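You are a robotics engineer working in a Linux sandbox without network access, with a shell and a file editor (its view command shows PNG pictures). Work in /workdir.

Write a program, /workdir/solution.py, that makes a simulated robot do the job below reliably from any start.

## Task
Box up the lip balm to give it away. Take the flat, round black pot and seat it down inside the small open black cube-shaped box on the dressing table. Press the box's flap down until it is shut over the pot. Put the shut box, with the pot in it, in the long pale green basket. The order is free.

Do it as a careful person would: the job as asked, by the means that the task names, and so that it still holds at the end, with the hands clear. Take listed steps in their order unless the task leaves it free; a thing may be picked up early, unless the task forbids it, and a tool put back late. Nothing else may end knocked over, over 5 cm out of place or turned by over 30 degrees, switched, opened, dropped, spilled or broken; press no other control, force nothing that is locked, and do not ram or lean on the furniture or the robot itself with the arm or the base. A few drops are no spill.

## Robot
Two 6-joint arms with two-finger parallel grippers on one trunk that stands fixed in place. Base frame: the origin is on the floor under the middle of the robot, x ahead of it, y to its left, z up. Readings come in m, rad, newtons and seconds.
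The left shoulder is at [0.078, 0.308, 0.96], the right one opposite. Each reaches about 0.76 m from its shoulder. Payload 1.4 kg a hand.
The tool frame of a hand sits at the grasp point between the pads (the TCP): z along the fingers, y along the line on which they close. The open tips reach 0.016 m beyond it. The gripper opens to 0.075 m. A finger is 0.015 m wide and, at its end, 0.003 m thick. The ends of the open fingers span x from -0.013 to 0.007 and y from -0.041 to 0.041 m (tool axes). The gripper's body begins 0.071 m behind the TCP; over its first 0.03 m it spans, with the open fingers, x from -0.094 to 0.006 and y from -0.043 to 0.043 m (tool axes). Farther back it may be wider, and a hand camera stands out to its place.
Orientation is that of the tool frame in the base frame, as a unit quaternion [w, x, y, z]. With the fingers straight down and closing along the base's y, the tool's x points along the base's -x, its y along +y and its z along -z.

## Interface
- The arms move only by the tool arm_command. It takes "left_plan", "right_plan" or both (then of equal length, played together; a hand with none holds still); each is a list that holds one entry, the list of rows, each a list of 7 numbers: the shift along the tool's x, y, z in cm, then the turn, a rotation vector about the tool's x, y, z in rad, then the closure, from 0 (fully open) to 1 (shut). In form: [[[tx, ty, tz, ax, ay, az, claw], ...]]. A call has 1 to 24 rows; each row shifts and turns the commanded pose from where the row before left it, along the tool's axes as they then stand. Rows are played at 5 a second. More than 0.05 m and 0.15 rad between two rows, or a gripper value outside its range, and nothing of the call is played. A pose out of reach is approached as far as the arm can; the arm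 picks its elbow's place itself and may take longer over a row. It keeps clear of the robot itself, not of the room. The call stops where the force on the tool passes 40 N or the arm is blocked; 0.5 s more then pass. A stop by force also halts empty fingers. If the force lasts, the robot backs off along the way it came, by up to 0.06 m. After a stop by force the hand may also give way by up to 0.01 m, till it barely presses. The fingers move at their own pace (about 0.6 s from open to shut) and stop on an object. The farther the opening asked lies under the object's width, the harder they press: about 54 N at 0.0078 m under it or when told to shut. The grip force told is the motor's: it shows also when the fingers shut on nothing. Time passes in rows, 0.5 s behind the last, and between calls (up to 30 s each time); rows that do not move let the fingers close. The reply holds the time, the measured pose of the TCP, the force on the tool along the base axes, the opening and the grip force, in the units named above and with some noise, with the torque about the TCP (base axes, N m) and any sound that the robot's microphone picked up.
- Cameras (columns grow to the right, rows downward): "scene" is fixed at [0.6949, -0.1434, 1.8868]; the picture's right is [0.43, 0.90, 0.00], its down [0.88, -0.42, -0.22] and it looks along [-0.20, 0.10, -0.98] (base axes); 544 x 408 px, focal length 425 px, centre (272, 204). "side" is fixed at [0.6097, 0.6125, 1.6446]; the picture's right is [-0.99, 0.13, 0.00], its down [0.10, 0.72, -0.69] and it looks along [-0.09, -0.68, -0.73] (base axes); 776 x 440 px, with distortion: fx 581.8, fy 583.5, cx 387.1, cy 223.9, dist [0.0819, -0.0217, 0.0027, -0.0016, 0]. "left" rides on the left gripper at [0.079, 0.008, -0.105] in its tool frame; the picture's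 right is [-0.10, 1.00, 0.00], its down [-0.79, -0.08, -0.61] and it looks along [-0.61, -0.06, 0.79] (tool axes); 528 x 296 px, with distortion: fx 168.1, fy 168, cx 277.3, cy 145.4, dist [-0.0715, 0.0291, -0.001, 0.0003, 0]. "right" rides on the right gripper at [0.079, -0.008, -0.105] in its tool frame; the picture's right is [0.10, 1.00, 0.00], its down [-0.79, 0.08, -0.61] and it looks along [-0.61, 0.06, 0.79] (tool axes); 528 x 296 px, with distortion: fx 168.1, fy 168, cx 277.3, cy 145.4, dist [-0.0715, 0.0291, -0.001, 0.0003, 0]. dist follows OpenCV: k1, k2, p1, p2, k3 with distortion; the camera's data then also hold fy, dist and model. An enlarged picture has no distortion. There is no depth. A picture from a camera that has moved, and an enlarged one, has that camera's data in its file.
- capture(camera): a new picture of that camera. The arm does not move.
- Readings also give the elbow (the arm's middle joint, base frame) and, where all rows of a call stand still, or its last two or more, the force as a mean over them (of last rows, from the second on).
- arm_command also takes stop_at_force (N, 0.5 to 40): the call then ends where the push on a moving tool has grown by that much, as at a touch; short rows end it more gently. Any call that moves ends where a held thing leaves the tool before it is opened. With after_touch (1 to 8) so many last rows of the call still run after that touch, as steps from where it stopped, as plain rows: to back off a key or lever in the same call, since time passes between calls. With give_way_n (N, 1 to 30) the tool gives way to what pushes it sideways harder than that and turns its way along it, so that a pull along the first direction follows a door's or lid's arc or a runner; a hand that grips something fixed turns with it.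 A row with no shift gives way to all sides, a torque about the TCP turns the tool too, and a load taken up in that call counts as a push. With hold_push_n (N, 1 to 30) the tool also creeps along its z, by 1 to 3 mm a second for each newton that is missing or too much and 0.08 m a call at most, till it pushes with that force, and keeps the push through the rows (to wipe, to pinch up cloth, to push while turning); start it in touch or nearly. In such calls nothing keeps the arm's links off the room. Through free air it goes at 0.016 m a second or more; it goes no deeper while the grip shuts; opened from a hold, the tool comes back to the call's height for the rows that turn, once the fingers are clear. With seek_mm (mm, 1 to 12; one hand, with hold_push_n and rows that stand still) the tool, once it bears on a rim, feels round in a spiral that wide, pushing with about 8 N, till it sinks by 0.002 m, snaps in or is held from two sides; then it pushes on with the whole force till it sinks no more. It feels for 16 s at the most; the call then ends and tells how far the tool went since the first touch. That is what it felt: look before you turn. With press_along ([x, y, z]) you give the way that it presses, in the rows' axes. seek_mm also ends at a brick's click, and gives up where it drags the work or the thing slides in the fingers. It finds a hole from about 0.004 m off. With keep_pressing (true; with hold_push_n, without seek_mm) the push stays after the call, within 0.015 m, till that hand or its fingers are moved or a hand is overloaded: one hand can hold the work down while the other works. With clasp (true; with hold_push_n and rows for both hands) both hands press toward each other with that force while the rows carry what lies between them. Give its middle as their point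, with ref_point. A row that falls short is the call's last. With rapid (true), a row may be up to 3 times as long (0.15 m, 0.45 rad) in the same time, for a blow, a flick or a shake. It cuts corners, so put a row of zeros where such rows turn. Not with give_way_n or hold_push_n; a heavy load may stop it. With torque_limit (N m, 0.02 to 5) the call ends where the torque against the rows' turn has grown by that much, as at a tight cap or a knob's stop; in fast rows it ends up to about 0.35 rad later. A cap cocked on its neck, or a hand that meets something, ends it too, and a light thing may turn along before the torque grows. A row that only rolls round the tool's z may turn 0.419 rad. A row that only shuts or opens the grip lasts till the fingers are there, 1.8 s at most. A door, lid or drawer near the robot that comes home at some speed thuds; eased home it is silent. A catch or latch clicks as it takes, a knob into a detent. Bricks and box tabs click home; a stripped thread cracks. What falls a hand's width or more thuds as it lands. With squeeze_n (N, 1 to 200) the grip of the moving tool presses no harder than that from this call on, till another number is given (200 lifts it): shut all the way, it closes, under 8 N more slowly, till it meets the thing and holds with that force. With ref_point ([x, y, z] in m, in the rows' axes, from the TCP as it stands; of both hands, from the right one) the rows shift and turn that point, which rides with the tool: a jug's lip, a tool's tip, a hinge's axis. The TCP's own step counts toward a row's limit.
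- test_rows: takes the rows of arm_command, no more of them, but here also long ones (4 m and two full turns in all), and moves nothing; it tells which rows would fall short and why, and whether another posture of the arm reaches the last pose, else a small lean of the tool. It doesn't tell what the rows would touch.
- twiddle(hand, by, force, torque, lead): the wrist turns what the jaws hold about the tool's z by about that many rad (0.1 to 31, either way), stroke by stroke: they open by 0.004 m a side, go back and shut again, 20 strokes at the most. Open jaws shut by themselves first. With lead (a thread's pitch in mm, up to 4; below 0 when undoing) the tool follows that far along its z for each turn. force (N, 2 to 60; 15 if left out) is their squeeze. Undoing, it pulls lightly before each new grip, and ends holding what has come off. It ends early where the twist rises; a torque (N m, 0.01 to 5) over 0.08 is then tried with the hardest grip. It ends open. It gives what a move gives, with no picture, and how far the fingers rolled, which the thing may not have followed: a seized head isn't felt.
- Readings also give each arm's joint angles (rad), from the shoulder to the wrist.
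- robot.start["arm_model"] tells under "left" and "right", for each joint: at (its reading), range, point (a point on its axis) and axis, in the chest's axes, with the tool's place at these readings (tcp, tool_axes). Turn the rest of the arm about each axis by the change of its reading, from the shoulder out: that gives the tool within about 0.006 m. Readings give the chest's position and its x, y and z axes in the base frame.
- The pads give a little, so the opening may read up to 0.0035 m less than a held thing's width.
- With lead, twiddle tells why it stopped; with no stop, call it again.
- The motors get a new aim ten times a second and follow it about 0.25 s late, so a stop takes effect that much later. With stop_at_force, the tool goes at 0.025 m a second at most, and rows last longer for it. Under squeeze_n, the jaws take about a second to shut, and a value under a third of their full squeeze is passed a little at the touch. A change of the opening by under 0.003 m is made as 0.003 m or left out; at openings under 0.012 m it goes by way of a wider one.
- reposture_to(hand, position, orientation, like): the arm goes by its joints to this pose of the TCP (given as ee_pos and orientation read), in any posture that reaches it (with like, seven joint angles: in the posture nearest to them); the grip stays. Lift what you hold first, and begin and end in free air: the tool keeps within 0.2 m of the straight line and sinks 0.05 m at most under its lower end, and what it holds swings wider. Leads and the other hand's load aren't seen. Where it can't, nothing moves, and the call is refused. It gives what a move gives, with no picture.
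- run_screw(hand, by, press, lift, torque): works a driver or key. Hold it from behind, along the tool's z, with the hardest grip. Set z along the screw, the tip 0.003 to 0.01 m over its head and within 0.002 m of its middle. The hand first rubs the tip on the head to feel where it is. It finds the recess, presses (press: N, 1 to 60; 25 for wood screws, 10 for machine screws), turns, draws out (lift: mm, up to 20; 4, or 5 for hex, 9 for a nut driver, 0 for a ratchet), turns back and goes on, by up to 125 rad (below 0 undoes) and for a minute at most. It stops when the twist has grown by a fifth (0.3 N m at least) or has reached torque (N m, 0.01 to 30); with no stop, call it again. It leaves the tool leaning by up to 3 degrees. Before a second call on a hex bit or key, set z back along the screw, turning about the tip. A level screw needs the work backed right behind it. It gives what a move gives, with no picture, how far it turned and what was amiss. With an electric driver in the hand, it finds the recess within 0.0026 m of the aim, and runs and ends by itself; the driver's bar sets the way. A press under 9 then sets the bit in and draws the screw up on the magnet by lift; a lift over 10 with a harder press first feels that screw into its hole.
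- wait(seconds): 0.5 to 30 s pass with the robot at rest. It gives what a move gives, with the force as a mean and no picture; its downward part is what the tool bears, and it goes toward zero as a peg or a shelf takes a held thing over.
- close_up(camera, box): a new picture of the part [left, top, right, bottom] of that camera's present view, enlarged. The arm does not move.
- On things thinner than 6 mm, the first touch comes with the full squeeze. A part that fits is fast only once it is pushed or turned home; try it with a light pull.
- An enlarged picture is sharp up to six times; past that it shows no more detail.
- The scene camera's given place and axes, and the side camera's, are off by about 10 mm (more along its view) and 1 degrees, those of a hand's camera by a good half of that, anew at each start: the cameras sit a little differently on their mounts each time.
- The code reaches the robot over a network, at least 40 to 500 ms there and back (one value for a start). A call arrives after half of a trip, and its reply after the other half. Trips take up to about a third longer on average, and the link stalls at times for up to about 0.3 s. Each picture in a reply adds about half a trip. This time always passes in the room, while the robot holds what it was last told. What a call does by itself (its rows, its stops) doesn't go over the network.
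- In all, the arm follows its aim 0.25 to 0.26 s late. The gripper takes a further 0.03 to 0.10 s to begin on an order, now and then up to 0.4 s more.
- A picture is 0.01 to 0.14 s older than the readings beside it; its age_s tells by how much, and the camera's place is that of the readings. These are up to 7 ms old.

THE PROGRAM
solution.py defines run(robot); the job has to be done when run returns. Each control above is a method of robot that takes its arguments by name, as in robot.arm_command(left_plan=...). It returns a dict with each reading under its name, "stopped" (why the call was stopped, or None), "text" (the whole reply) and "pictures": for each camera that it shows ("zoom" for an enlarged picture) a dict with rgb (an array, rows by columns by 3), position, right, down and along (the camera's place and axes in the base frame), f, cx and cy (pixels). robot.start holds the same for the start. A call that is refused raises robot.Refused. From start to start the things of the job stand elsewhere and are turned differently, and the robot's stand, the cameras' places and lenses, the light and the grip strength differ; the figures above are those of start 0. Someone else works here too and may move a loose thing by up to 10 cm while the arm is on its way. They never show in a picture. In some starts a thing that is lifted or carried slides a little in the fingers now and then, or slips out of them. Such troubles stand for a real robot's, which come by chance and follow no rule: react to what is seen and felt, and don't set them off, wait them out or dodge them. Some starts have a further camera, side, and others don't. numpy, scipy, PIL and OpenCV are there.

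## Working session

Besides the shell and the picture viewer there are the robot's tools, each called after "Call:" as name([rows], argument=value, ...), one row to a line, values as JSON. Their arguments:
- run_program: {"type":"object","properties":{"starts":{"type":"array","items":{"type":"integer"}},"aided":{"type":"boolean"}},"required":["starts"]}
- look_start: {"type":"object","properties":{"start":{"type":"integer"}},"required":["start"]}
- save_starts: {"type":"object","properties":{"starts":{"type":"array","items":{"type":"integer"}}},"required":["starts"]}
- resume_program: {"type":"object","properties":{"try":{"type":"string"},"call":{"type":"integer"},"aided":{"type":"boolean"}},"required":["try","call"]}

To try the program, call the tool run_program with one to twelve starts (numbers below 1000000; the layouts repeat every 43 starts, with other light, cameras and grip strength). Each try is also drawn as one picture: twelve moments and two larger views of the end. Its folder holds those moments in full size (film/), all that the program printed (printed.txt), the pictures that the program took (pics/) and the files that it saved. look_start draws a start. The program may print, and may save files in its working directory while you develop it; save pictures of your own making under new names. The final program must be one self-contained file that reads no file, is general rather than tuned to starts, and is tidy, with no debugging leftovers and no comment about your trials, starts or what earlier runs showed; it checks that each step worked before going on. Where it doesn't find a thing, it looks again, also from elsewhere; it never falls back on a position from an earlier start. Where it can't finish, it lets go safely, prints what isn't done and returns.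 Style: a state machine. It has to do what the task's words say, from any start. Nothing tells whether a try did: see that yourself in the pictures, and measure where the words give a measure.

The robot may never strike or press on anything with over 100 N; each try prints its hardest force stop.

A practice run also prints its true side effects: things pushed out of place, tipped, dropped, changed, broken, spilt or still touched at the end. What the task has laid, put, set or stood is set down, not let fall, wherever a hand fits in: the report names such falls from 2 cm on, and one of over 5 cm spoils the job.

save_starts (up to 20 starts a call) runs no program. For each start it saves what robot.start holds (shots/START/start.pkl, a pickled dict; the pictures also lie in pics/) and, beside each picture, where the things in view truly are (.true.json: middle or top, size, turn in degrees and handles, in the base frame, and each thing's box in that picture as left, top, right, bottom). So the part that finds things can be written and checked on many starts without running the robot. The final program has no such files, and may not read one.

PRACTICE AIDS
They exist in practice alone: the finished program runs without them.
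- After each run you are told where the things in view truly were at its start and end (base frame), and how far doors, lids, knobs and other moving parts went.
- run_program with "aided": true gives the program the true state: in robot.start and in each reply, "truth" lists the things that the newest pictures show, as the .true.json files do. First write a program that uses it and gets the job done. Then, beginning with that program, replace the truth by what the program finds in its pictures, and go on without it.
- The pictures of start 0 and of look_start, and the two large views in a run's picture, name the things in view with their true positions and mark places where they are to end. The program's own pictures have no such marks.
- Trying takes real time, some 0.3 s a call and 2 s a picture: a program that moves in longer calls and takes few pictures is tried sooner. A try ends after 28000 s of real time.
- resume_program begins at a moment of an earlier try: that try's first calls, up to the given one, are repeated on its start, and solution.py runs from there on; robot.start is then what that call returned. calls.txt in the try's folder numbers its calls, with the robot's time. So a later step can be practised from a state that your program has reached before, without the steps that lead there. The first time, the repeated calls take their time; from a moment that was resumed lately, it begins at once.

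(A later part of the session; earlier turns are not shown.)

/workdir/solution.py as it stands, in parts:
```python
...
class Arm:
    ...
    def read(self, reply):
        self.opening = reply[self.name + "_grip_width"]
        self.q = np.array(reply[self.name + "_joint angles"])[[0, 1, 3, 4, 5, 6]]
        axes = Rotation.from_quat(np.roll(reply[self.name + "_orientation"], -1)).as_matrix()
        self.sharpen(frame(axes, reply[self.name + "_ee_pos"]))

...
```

```bash
cd /workdir && sed -n 1225,1777p solution.py
```

```text
# ------------------------------------------------------------------- the job

Load = namedtuple("Load", "arm thing width held")
Sighting = namedtuple("Sighting", "share thing filled")
ANY_FLAP = np.radians([0, 20, 45, 75, 105, 130, 155])
MOST_SETBACKS, MOST_MOVES, MOST_SHIFTS = 10, 4, 7


def good(found):
    return found.hits >= 30 and found.share >= 0.5


def merits(fits):
    return np.array([found.share + 2 * found.detail for found in fits])


def levelled(pose, z):
    return upright(*pose[:2, 3], z, yaw_of(pose))


class Job:
    """The state machine. Each state does its step, checks it, and returns the next state."""

    def __init__(self, robot):
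        self.robot = robot
        self.arms = [Arm(robot, "left"), Arm(robot, "right")]
        self.table = self.planner = self.plan = self.pot = self.box = self.last_box = self.load = None
        self.handled = self.packed = self.pressed = self.shut = self.delivered = False
        self.setbacks = self.moves = self.shifts = 0
        self.trouble = None

    def run(self):
        state = self.survey
        while state:
            try:
                state = state()
            except (Trouble, self.robot.Refused) as trouble:
                self.trouble, self.setbacks = trouble, self.setbacks + 1
                if isinstance(trouble, Slipped):
                    self.load = None
                state = self.recover if self.setbacks < MOST_SETBACKS else self.give_up

    # ---- states

    def survey(self):
        """Map the table with the arms out of the way."""
        for arm in self.arms:
            self.park(arm)
        picture = self.robot.capture(camera="scene")["pictures"]["scene"]
        view = View(picture, camera_pose(picture))
        self.last_box, self.pot, self.box = self.box or self.last_box, None, None
        self.table = Table(view)
        self.planner = Planner(self.table)
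        self.spot_things(view, partial(close_up, self.robot, "scene", view.pose), 0)
        return self.search if self.missing() else self.take_stock

    def search(self):
        """Look from elsewhere for what the scene camera does not show."""
        for eye in self.other_eyes():
            self.spot_things(eye([0.62, 0, TABLE], 9), eye, 0.025)
            if not self.missing():
                return self.take_stock
        raise Trouble(f"the {self.missing()} is not in sight")

    def take_stock(self):
        self.delivered = self.packed and self.shut and self.table.basket.holds(self.box.place)
        if self.delivered:
            return self.finish
        if self.shut and not self.packed:
            self.trouble = "the flap fell shut on the empty box"
            return self.give_up
        self.recognise_box()
        lost = any(arm.seen_at is None for arm in self.arms)
        return self.get_bearings if lost or self.box.votes is not None else self.choose

    def get_bearings(self):
        """Tie the arms to the map at the box, and see on which side its hinge is."""
        by_distance = sorted(self.arms, key=lambda arm: np.linalg.norm(self.box.place - arm.base))
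        for arm in by_distance:
            if arm.seen_at is None or self.box.votes is not None:
                self.inspect(arm, self.box)
                self.park(arm)
        self.box.votes = None
        return self.survey

    def choose(self):
        """Take the next step where the box stands, or move it first if that is better."""
        planner, box = self.planner, self.box
        takings = self.takings()
        if self.pot and (not takings or isinstance(self.pot, LyingPot)):
            plans = [planner.drag_pot(arm, self.pot, box) for arm in self.arms]
            self.plan = self.feasible(cheapest(plans), "get at the pot")
            return self.fetch_pot
        cost = planner.work_left(self.arms, takings, box.pose, box.angle) + 10 * isinstance(self.trouble, Awkward)
        self.trouble = None
        if self.moves < MOST_MOVES and cost > planner.least_placing + ONE_MOVE + 1:
            self.plan = planner.move_box(self.arms, takings, box.pose, box.angle, self.blocks(box))
            if self.plan.cost + ONE_MOVE * (1 + self.moves / 3) < cost:
                return self.move_box
        if self.pot:
            state, plans = self.fetch_pot, [planner.pack(arm, takings[arm], box.pose, box.angle) for arm in takings]
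        elif not self.shut:
            state, plans = self.shut_flap, [planner.shut(arm, box.pose, box.angle) for arm in self.arms]
        else:
            state, plans = self.deliver, [planner.deliver(arm, box.pose) for arm in self.arms]
        self.plan = self.feasible(cheapest(plans), "work on the box")
        return state

    def move_box(self):
        arm, box, takings = self.plan.arm, self.box, self.takings()
        self.inspect(arm, box)
        self.take(self.plan, box, BOX_HOVER)
        self.moves += 1
        plan = self.planner.best_stand(self.arms, takings, self.ways_held(), box.angle, self.blocks(box))
        self.set_down(self.feasible(plan, "stand the box elsewhere"), BOX_HOVER, SPARE)
        return self.survey

    def fetch_pot(self):
        """Take the pot, unless it has fallen over or has to be slid clear of a wall first."""
        arm, planner, pot, box = self.plan.arm, self.planner, self.pot, self.box
        self.inspect(arm, box)
        self.inspect(arm, pot)
        self.handled = True
        takings = [] if isinstance(pot, LyingPot) else planner.take_pot(arm, pot.pose, box.blocks())
        if self.shifts < MOST_SHIFTS:
            self.plan = planner.right_pot(arm, pot, box) if pot.angle else Plan()
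            if self.plan.cost < np.inf:
                return self.right_pot
            self.plan = planner.drag_pot(arm, pot, box)
            if self.plan.cost + 10 < cheapest(takings).cost:
                return self.drag_pot
        plan = planner.pack(arm, takings, box.pose, box.angle)
        self.take(self.feasible(plan, "bring the pot into the box"), pot, POT_HOVER)
        return self.seat_pot

    def right_pot(self):
        self.shifts += 1
        self.take(self.plan, self.pot, POT_HOVER)
        plan = self.planner.lay_pot(self.ways_held()[0], self.pot, self.box)
        self.set_down(self.feasible(plan, "right the pot"), BOX_HOVER, SPARE)
        return self.survey

    def drag_pot(self):
        self.shifts += 1
        arm, start = self.plan.arm, self.approach(self.plan, self.pot, POT_HOVER)
        arm.descend(raised(start, -0.007))
        arm.follow(raised(straight(start, moved(start, self.plan.goal), 0.004), -0.007))
        arm.rise(0.06)
        return self.survey

    def seat_pot(self):
        """The camera is least sure how far ahead the pot sits in the fingers, so later tries aim off that way."""
        arm, box = self.load.arm, self.box
        for count, ahead in enumerate([0, 0.0025, -0.0025, 0.005]):
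            self.travel(arm, arm.above(self.over_box(), SEAT_HOVER))
            self.feel_load()
            self.travel(arm, arm.above(self.over_box(), 0.04))
            self.look(arm, box, far=count == 0, touched=count > 0)
            arm.descend(arm.above(self.over_box(), 0.011))
            base = self.load.held[:3, 3] - ahead * np.cross([0, 1, 0], self.load.held[:3, 2])
            if self.line_up_pot(base) and self.lower_pot(base):
                self.let_go(LET_GO, 0.06, slant=-0.5 * box.pose[:3, 0])
                self.packed, self.pot = True, None
                return self.survey
            arm.rise(0.04)
        raise Awkward("the pot does not go into the box")

    def shut_flap(self):
        arm, box = self.plan.arm, self.box
        self.inspect(arm, box)
        arm.grip(0.002)
        for _ in range(4):
            path = self.feasible(self.planner.shut(arm, box.pose, box.angle), "press the flap").grip
            self.travel(arm, arm.above(box.pose @ path[-1], 0.06))
            self.look(arm, box)
            path = box.pose @ path
            self.travel(arm, arm.above(path[0], 0.032))
            arm.descend(path[0])
            self.pressed, arm.clicked = True, False
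            if box.angle > FLAP_WIDE:
                # A flap that far back shifts the box as it rises, so it is only stood up before the next look.
                arm.follow(path[1:len(path) // 2 + 1])
            else:
                arm.follow(raised(path[1:], 0.001))
                while not arm.clicked and arm.lead[1] < 0.035 and arm.pose[2, 3] > path[-1, 2, 3] - 0.007:
                    arm.dip(0.006)
            arm.rise(0.05)
            self.look(arm, box, far=box.angle > FLAP_WIDE, touched=True, angles=ANY_FLAP,
                      toward_shut=0.35 if arm.clicked else 0.06)
            if box.angle < (0.3 if arm.clicked else 0.05):
                self.shut, box.angle = True, 0
                return self.survey
        raise Awkward("the flap does not stay shut")

    def deliver(self):
        arm, box, basket = self.plan.arm, self.box, self.table.basket
        self.inspect(arm, basket)
        self.inspect(arm, box)
        self.planner = Planner(self.table)
        self.take(self.feasible(self.planner.deliver(arm, box.pose), "deliver the box"), box, BOX_HOVER)
        plan = self.in_basket()
        self.travel(arm, arm.above(plan.goal @ plan.grip, BASKET_HOVER))
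        self.look(arm, basket)
        self.feel_load()
        self.set_down(self.in_basket(), BASKET_HOVER, LET_GO)
        return self.survey

    def recover(self):
        """Put back what is held, get the hands clear, and start over from a new survey."""
        if self.load and self.holds():
            thing = self.load.thing
            self.load.arm.rise(0.03)
            plan = cheapest(self.planner.put_back(way, thing.pose, self.blocks(thing)) for way in self.ways_held())
            self.set_down(self.feasible(plan, f"put the {thing.name} back"), BASKET_HOVER, LET_GO)
        self.load = None
        if isinstance(self.trouble, Unseen):
            self.box.votes = np.zeros(4)
            for arm in self.arms:
                arm.forget()
        return self.survey

    def give_up(self):
        for step in [self.recover, self.lay_down] + [partial(self.park, arm) for arm in self.arms]:
            with suppress(Trouble, self.robot.Refused):
                step()
        steps = {"put the pot in the box": self.packed, "shut the flap": self.shut,
                 "put the box in the green basket": self.delivered}
        print(f"Not done: {'; '.join(step for step, done in steps.items() if not done)}. Last, {self.trouble}.")

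    def finish(self):
        print("Done: the pot is in the shut box, and the box is in the green basket.")

    # ---- seeing

    def missing(self):
        found = {"green basket": self.table.basket, "box": self.box, "pot": self.pot or self.packed}
        return " and the ".join(name for name, thing in found.items() if not thing)

    def other_eyes(self):
        """Further ways to get a view of a point: the side camera, then each hand's from high up."""
        if "side" in self.robot.start["pictures"]:
            yield partial(close_up, self.robot, "side", camera_pose(self.robot.start["pictures"]["side"]))
        for arm in self.arms:
            arm.grip(FULL_OPENING)
            for heading in (-0.75 * arm.side, 0):
                out = arm.base[:2] + 0.45 * np.array([np.cos(heading), np.sin(heading)])
                self.travel(arm, hand_at(*out, TABLE + 0.19, heading, 0.3))
                yield arm.view_map
            self.park(arm)

    def spot_things(self, view, eye, doubt):
        """Put on the map what a view shows and is not on it yet; `eye` gives close-ups."""
        table, top = self.table, self.table.inward > 0
        found = {}
        if table.basket is None:
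            score, pose = find_green_basket(view, top)
            table.basket = Basket(pose, doubt) if score > 0.02 else None
        spots = list(dark_spots(view, top))
        if self.last_box and all(np.linalg.norm(spot - self.last_box.place) > 0.012 for spot in spots):
            spots.append(self.last_box.place)
        for spot in spots:
            for sighting in self.sightings(eye(spot + 0.025 * UP, 0.16), spot, doubt):
                if sighting.share > max(0.66, found.get(sighting.thing.name, sighting._replace(share=0)).share):
                    found[sighting.thing.name] = sighting
        if "pot" in found and not self.pot:
            self.pot = found["pot"].thing
        if "box" in found:
            self.box = self.box or found["box"].thing
            self.shut = self.box.angle == 0
            if found["box"].filled is not None and not self.pressed:
                self.packed = found["box"].filled
        self.packed = self.packed and not self.pot
        table.mark_clutter(filter(None, [self.pot, self.box]))

    @property
    def astray(self):
        """Whether the pot may have been dropped, and so lie anywhere and anyhow."""
        return self.handled and not self.packed

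    def sightings(self, view, spot, doubt):
        """What a close-up of a dark spot shows. The pot may lie so near the box that the two make one spot."""
        first = self.identify(view, spot, doubt)
        others = [self.identify(view, other, doubt) for other in dark_spots(view, self.table.inward > 0)
                  if self.astray and first.share > 0.5 and np.linalg.norm(other - spot) < 0.07]
        return [first] + [other for other in others if other.thing.name != first.thing.name]

    def identify(self, view, spot, doubt):
        """Tell the pot from the open and the shut box, and cover it up in the view."""
        view.cover(self.table.walls_between(view.pose[:3, 3], spot), 2)
        turned = upright(*spot, np.radians(np.arange(0, 360, 15)))
        ajar = self.last_box.angle if self.last_box and self.last_box.angle else FLAP_OPEN
        box = self.last_box or Box(None)
        body = max((box.fit(view, pose, angle, 0.012, 0.015) for angle, poses in ((ajar, turned), (0, turned[:6]))
                    for pose in poses), key=lambda found: found.share)
        poses = (body.pose if body.hits else turned[0]) @ QUARTERS
        fits = [box.fit(view, pose, angle, 0.002, 0.015) for pose, angle in zip([*poses, poses[0]], [ajar] * 4 + [0])]
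        guesses = [(Pot, turned[0])] + [(LyingPot, pose) for pose in turned[:12] if self.astray]
        pots = [kind(None).fit(view, pose, kind.angle, 0.012, 0.015)._replace(detail=0) for kind, pose in guesses]
        fits.append(max(pots, key=lambda found: found.share))
        favour = np.eye(6)[4] * np.select([self.shut, self.pressed, self.packed], [0.1, -0.1, -0.3], -1)
        best = np.argmax(merits(fits) + favour)
        share = fits[best].share + favour[best]
        if fits[best].hits < 40:
            return Sighting(0, Pot(None), None)
        middle = view.project(carry(fits[best].pose, 0.025 * UP[None]))
        floor = self.table.floor_at(spot)
        pose = upright(*view.on_level(middle, floor + 0.025)[0, :2], floor, yaw_of(fits[best].pose))
        if best == 5:
            thing = (LyingPot if fits[best].angle > 1 else Pot)(pose, doubt)
        else:
            thing = Box(pose, doubt)
            thing.angle, thing.votes = (0, None) if best == 4 else (ajar, np.roll(merits(fits[:4]), -best) / 2)
        filled = Box.filled(view, fits[best].pose) if best < 4 else None
        view.cover(placed(fits[best].pose, thing.shape_at(fits[best].angle)), 3)
        return Sighting(share, thing, filled)

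    def recognise_box(self):
        """A box that stands where it was left has its hinge where it was."""
        box, last = self.box, self.last_box
        if last is None:
            return
        change = wrap(yaw_of(last.pose) - yaw_of(box.pose))
        if np.linalg.norm(box.place - last.place) > 0.02 + box.spread[0] or abs(wrap(change, np.pi / 2)) > 0.3:
            for arm in self.arms:
                arm.forget()
        elif last.votes is None:
            box.pose, box.votes = box.pose @ QUARTERS[round(change / (np.pi / 2)) % 4], None

    def inspect(self, arm, thing):
        """Look at a thing from well above, and from elsewhere if it isn't made out."""
        for other in self.arms:
            if other is not arm:
                self.park(other)
        if arm.closure > 0:
            arm.grip(FULL_OPENING)
        angles = None
        if thing is self.box and self.packed and not self.shut:
            angles = ANY_FLAP if self.pressed else ANY_FLAP[ANY_FLAP > 1]
        if thing is self.pot and self.handled:
            angles = thing.angle + np.array([0, np.pi])
        for way in np.roll(range(3), -(self.setbacks // 2)):
            self.travel(arm, self.planner.vantage(arm, thing.place, way))
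            if not arm.calibrated:
                arm.calibrate()
            with suppress(Unseen):
                if arm.calibrated:
                    return self.look(arm, thing, far=True, angles=angles)
        raise Unseen(f"the {arm.name} camera does not find the {thing.name}")

    def sight(self, arm, thing, guesses, spread, tilt=0.05):
        """A close-up by a hand's camera, and the fit of each guess (pose, angle) in it."""
        back = inverse(arm.pose)
        view = arm.view(carry(back @ thing.pose, np.array([[0, 0, thing.height / 2]]))[0], thing.span + 2 * spread)
        if thing is self.pot:
            view.cover(placed(back, self.table.walls_between((arm.pose @ arm.mount)[:3, 3], thing.place)), 2)
        if self.load:
            view.cover(placed(self.load.held, self.load.thing.shape_at(self.load.thing.angle)), 4)
        return [thing.fit(view, back @ pose, angle, spread, tilt) for pose, angle in guesses]

    def look(self, arm, thing, far=False, touched=False, angles=None, toward_shut=0, tilt=0.05):
        """Bring the arm's bearings and the thing's place up to date from where the hand is."""
        votes = np.zeros(1) if thing.votes is None else thing.votes
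        sides, angles = grid(np.arange(len(votes)), [thing.angle] if angles is None else angles)
        poses = thing.pose @ QUARTERS[sides]
        reach = 0.035 if arm.seen_at is None or thing.spread[0] > 0.02 else 0.015 if far else 0.008
        fits = self.sight(arm, thing, zip(poses, angles), reach, tilt)
        scores = merits(fits) + votes[sides] - 0.03 * abs(angles - thing.angle) - toward_shut * angles
        best = np.argmax(scores)
        if not good(fits[best]):
            kind = Unclear if fits[best].share > 0.25 else Unseen
            raise kind(f"the {arm.name} camera does not find the {thing.name}")
        spread = np.maximum(thing.spread, [0.008, 0.008, 0, 0, 0, 0.2]) if touched else thing.spread
        pose = arm.learn(fits[best], poses[best], spread)
        if pose is None:
            raise Unseen(f"the {thing.name} is not where it was")
        thing.pose, thing.spread = levelled(pose, thing.place[2]), np.minimum(thing.spread, Pot.spread)
        if thing is self.pot:
            thing.angle = angles[best]
        if thing is self.box:
            thing.angle = 0 if self.shut else max(fits[best].angle, 0.01)
            votes = np.roll(scores.reshape(len(votes), -1).max(1), -sides[best])
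            thing.votes = votes if (votes[1:] > votes[0] - 0.5).any() else None

    def holds(self):
        return self.load.width - 0.006 < self.load.arm.opening < self.load.width + 0.016

    def see_load(self):
        """Fit the load in the fingers: roughly, and closely as if it had just slid down."""
        arm, thing, _, held = self.load
        view = arm.view(carry(held, np.array([[0, 0, 0.02]]))[0], thing.span)
        if thing is self.pot:
            view.cover(placed(inverse(arm.pose) @ self.box.pose, box_shape(self.box.angle)), 6)
        slid = held @ upright(0, 0, np.arange(-0.012, 0.0085, 0.001), 0)
        pivoted = [from_step(np.r_[0, 0, 0, 0, pivot, 0]) @ held for pivot in thing.pivots]
        fit_from = partial(fit, view, thing.shape_at, angle=thing.angle, spread=thing.give + thing.freedom)
        fits = [fit_from(pose) for pose in [*slid[2::5], *pivoted]]
        fits += [fit_from(pose, reaches=[2.5, 2.5]) for pose in slid]
        return max(fits, key=lambda found: found.hits and
                   found.hits * found.share * (1 - 2 * tilt_of(inverse(held) @ found.pose)))

    def feel_load(self):
        """Check that the load is still held, and see how it sits in the fingers."""
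        arm, thing, width, held = self.load
        found = self.see_load()
        if self.holds() and not good(found):
            arm.rise(0.04)
            found = self.see_load()
        if not self.holds() or not good(found):
            if width == WALL_WIDTH:
                # The fingers cannot tell a pinched wall from nothing, so they open just clear of the rim.
                arm.descend(raised(thing.pose @ inverse(held), 0.015))
                self.let_go(SPARE, 0.06)
            raise Trouble(f"the {thing.name} is not held properly")
        self.load = self.load._replace(held=found.pose)
        if not 0.005 < tip_height(inverse(found.pose)) < thing.top - 0.003:
            raise Trouble(f"the {thing.name} has slid too far in the fingers")

    # ---- moving

    def blocks(self, *left_out):
        return [part for thing in (self.pot, self.box) if thing and thing not in left_out for part in thing.blocks()]

    def takings(self):
        """The hands that can take the pot, with their grips on it."""
        takings = {arm: self.planner.take_pot(arm, self.pot.pose, self.box.blocks()) for arm in self.arms if self.pot}
        return {arm: grips for arm, grips in takings.items() if cheapest(grips).cost < np.inf}

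    @staticmethod
    def feasible(plan, purpose):
        if plan.cost == np.inf:
            raise Awkward(f"there is no way to {purpose}")
        return plan

    def travel(self, arm, pose):
        goal, room = arm.joints_for(pose)
        if room < -0.003:
            raise Trouble(f"a pose is out of the {arm.name} arm's reach")
        self.travel_joints(arm, goal)

    def travel_joints(self, arm, goal):
        points, blocks = hand_points(arm.opening), self.blocks()
        if self.load:
            points = np.vstack([laden(inverse(self.load.held), arm.opening), self.load.held[:3, 3]])
            blocks = self.blocks(self.load.thing)
        arm.run_joints(self.planner.route(arm, goal, points, blocks) if self.planner else [goal])

    def park(self, arm):
        if abs(arm.q - PARKED).max() > 0.1:
            if tip_height(arm.pose) < TABLE + 0.07:
                arm.grip(min(arm.opening + LET_GO, FULL_OPENING))
                arm.rise(0.06)
            self.travel_joints(arm, PARKED)

    def approach(self, plan, thing, hover):
        """Bring the hand down by sight to just over its grip on a thing, and return the pose of that grip."""
        arm = plan.arm
        arm.grip(plan.width + plan.spare)
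        self.travel(arm, self.planner.lookout(arm, thing.pose @ plan.grip, thing, hover, self.blocks()))
        self.look(arm, thing)
        goal = thing.pose @ plan.grip
        if np.linalg.norm(arm.pose[:2, 3] - goal[:2, 3]) > 0.012 or pitch_of(arm.pose) < pitch_of(goal) - 0.03:
            self.travel(arm, arm.above(goal, hover))
        arm.descend(arm.above(goal, 0.008))
        if self.table.hidden((arm.pose @ arm.mount)[None], thing.place)[0] < 0.3:
            with suppress(Unclear):
                self.look(arm, thing, tilt=0.004)
        return thing.pose @ plan.grip

    def take(self, plan, thing, hover):
        arm, goal = plan.arm, self.approach(plan, thing, hover)
        arm.descend(goal)
        arm.settle(FINGERTIP, carry(goal, FINGERTIP[None])[0], 0.002, 3)
        arm.rest()
        for squeeze in thing.squeezes:
            arm.grip(0, squeeze)
        # The closing fingers turn the thing square and bring what they pinch between them.
        held = inverse(arm.pose) @ thing.pose @ upright(0, 0, 0, wrap(yaw_of(plan.grip), np.pi / 2))
        pinched = carry(held, np.array([[-BOX_HALF * (plan.width == WALL_WIDTH), 0, 0.02]]))[0]
        self.load = Load(arm, thing, plan.width, moved(held, [0, -pinched[1], 0]))
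        if not self.holds():
            raise Trouble(f"the fingers missed the {thing.name}")
        arm.rise(0.06 if thing is self.pot else 0.03)
        self.feel_load()

    def ways_held(self):
        """The grip as it is, and with the load tipped a little about the line between the fingers."""
        arm, _, width, held = self.load
        grip = inverse(held)
        tipped = [from_step(np.r_[0, 0, BOX_HALF * abs(tilt), grip[:3, 1] * tilt]) @ grip for tilt in TILTS]
        return [Plan((tilt / 0.1) ** 2, arm, grip, width) for tilt, grip in zip(TILTS, tipped)]

    def set_down(self, plan, hover, more):
        arm, thing, _, held = self.load
        self.travel(arm, arm.above(plan.goal @ plan.grip, hover))
        arm.descend(plan.goal @ plan.grip)
        thing.pose = levelled(arm.pose @ held, self.table.floor_at(plan.goal[:3, 3]))
        self.let_go(more, 0.07)

    def lay_down(self):
        """Lower what is still held till it touches, and let go."""
        if self.load:
            arm = self.load.arm
            height = (arm.pose @ self.load.held)[2, 3] - TABLE
            with suppress(Trouble):
                arm.run_joints([arm.q + SHOULDER * height / 0.55], stop_at_force=15)
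            self.let_go(LET_GO, 0.07)

    def let_go(self, more, height, slant=0):
        arm, _, width, _ = self.load
        arm.grip(max(width, arm.opening) + more)
        self.load = None
        arm.rise(height, slant)

    def in_basket(self):
        plans = [self.planner.put_in_basket(way, drops=(0, 0.012, 0.018, 0.026)) for way in self.ways_held()]
        return self.feasible(cheapest(plans), "set the box in the basket")

    def over_box(self):
        """The tool's pose at which the pot's base lies level in the box's mouth."""
        grip = inverse(self.load.held)
        cost, heading = self.planner.seat_pot(self.load.arm, self.box.pose, self.box.angle, [pitch_of(grip)])
        self.feasible(Plan(cost[0]), "bring the pot into the box")
        return self.box.pose @ upright(0, 0, BOX_HEIGHT, heading[0] - yaw_of(grip) - np.pi) @ grip

    def line_up_pot(self, base):
        """Hover just over the mouth till a fresh look shows the pot's base lined up with it."""
        arm = self.load.arm
        for count in range(7):
            self.look(arm, self.box)
            mouth = self.box.place + (BOX_HEIGHT - 0.001) * UP
            if arm.settle(base, mouth, 0.0006 + 0.0001 * count, 5, 0.013) and arm.hopping:
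                return True
        return False

    def lower_pot(self, base):
        """Take the pot down till the fingers near the rim; it has gone in if the box kept its place."""
        arm, box = self.load.arm, self.box
        rim = box.place + BOX_HEIGHT * UP
        for _ in range(4):
            height = carry(arm.pose, base[None])[0, 2] - rim[2]
            if height > -0.003:
                arm.dip((height + 0.004) / 0.55)
        depth = tip_height(inverse(self.load.held)) - 0.002
        arm.run_joints([arm.q + arm.steer(base, rim - depth * UP)])
        found = self.sight(arm, box, [(box.pose, box.angle)], 0.008)[0]
        if not good(found):
            return False
        x, y, z = carry(inverse(found.pose), base[None])[0]
        return max(abs(x), abs(y)) < 0.0035 and z < BOX_HEIGHT - 0.004


def run(robot):
    Job(robot).run()
```

```bash
cd /workdir && awk 'length>120{print FILENAME": "FNR": "length}' solution.py; python3 -m pyflakes solution.py 2>&1 | head; python3 - <<'E'
import ast,re
src=open('solution.py').read()
t=ast.parse(src)
names=set()
for n in ast.walk(t):
    if isinstance(n,(ast.FunctionDef,ast.ClassDef)): names.add(n.name)
    if isinstance(n,ast.Name) and isinstance(n.ctx,ast.Store) and n.id.isupper(): names.add(n.id)
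    if isinstance(n,ast.Attribute) and isinstance(n.ctx,ast.Store): names.add(n.attr)
    if isinstance(n,ast.alias): names.add(n.asname or n.name)
for n in sorted(names):
    c=len(re.findall(r'\b'+n+r'\b',src))
    if c<2: print('unused',n)
E
grep -n -i -E "truth|open\(|pickle|debug|TODO|start [0-9]|trial|earlier" solution.py; sed -n 935,1002p solution.py; cp solution.py solution_031.py
```

```text
python3.13: No module named pyflakes
339:        trial = moved(pose, (pose[:3, 3] - eye) * (scale - 1))
340:        hulls = [np.clip(view.hull(part.points)[1], -500, 1300) for part in placed(trial, shape)]
347:        pixel = max((trial[:3, 3] - eye) @ view.pose[:3, 2], 0.03) / view.f
355:            best = scores[peak], moved(trial, view.pose[:3, :2] @ shifts[peak])

def hand_points(opening):
    """Points all over the fingers, the gripper's body and its camera."""
    levels = np.array([16, 13, 7, 1, -5, -11, -20, -29, -38, -50, -62]) / 1000
    _, front, back, inner, outer = (np.interp(-levels, -FINGER[:, 0], column) for column in FINGER.T)
    fingers = [np.stack([front + (back - front) * part, side * (opening / 2 + face), levels], 1)
               for part in (0, 0.3, 0.65, 1) for face in (inner, outer) for side in (-1, 1)]
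    body = corners([-0.094, -0.045, 0.006], np.linspace(-1, 1, 5) * (opening / 2 + 0.03), [-0.071, -0.1])
    stalk = corners([0.02, 0.04, 0.06], [-0.01, 0.01], [-0.116])
    camera = corners([0.073, 0.097], [-0.019, 0, 0.019], [-0.129, -0.105])
    return np.vstack(fingers + [body, stalk, camera])


def laden(grip, opening):
    """The hand's points together with those of its load, save for the load's foot."""
    sides = [-BOX_HALF, 0, BOX_HALF]
    return np.vstack([hand_points(opening), carry(inverse(grip), corners(sides, sides, [0.012, BOX_HEIGHT]))])


def hand_at(x, y, z, heading, pitch):
    """The tool's pose with the fingertips' lowest corner at this place."""
    R = tool_axes(heading, pitch)
    return frame(R, np.stack(np.broadcast_arrays(x, y, z), -1) - R @ FINGERTIP)


def pitch_of(T):
    return np.pi - tilt_of(T)


def tip_height(T):
    return carry(T, FINGERTIP[None])[0, 2]


def pinch(margin, plenty):
    return np.where(margin > 0.0015, np.maximum(plenty / np.maximum(margin, 0.0015) - 1, 0), np.inf)


def cheapest(plans):
    return min(plans, key=lambda plan: plan.cost, default=Plan())


def pot_grip(heading, pitch, depth=POT_DEPTH, short=0.0015):
    return hand_at(-short * np.cos(heading), -short * np.sin(heading), POT_HEIGHT - depth, heading, pitch)


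def box_grips(width):
    """Kinds of grip across the box or on one wall, heading along x, and a cost for each."""
    if width == WALL_WIDTH:
        pitch, height, inset = grid(PITCHES, [0.029, 0.032, 0.035], [0, 0.004, 0.008])
        return hand_at(inset, 0, height, 0, pitch), (pitch / 1.2) ** 2 + height * 60 + 2 * (height > 0.033)
    tips = np.vstack([corners([-0.008, -0.004, 0, 0.008], [0], [0.018, 0.026, 0.032]),
                      corners([-0.015, -0.012], [0], [0.032, 0.035])])
    pitch, tip = grid(PITCHES, np.arange(len(tips)))
    inset, _, height = tips[tip].T
    liking = (pitch / 1.2) ** 2 + ((height - 0.022) / 0.012) ** 2 + (inset / 0.012) ** 2
    return hand_at(inset, 0, height, 0, pitch), liking


def flap_path(angle):
    """Where the fingertip goes, in the box's frame: behind the flap and round with it till it is shut.
    While the flap leans back, the finger rises faster than its edge, which would else jam against it."""
    angles = np.linspace(angle, 0, int(angle / 0.2) + 2)
    arc = np.array([HINGE + FLAP_LENGTH * flap_axes(a)[0] for a in angles])
    arc[:, 0] += np.interp(angles, [0, np.pi / 2], [0.0065, 0])
    arc[:, 2] -= np.interp(angles, [0, np.pi / 2, 2.1], [0, 0.012, 0.018])
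    return np.vstack([arc[0] + 0.022 * flap_axes(min(angle, np.pi / 2))[1], arc])
```

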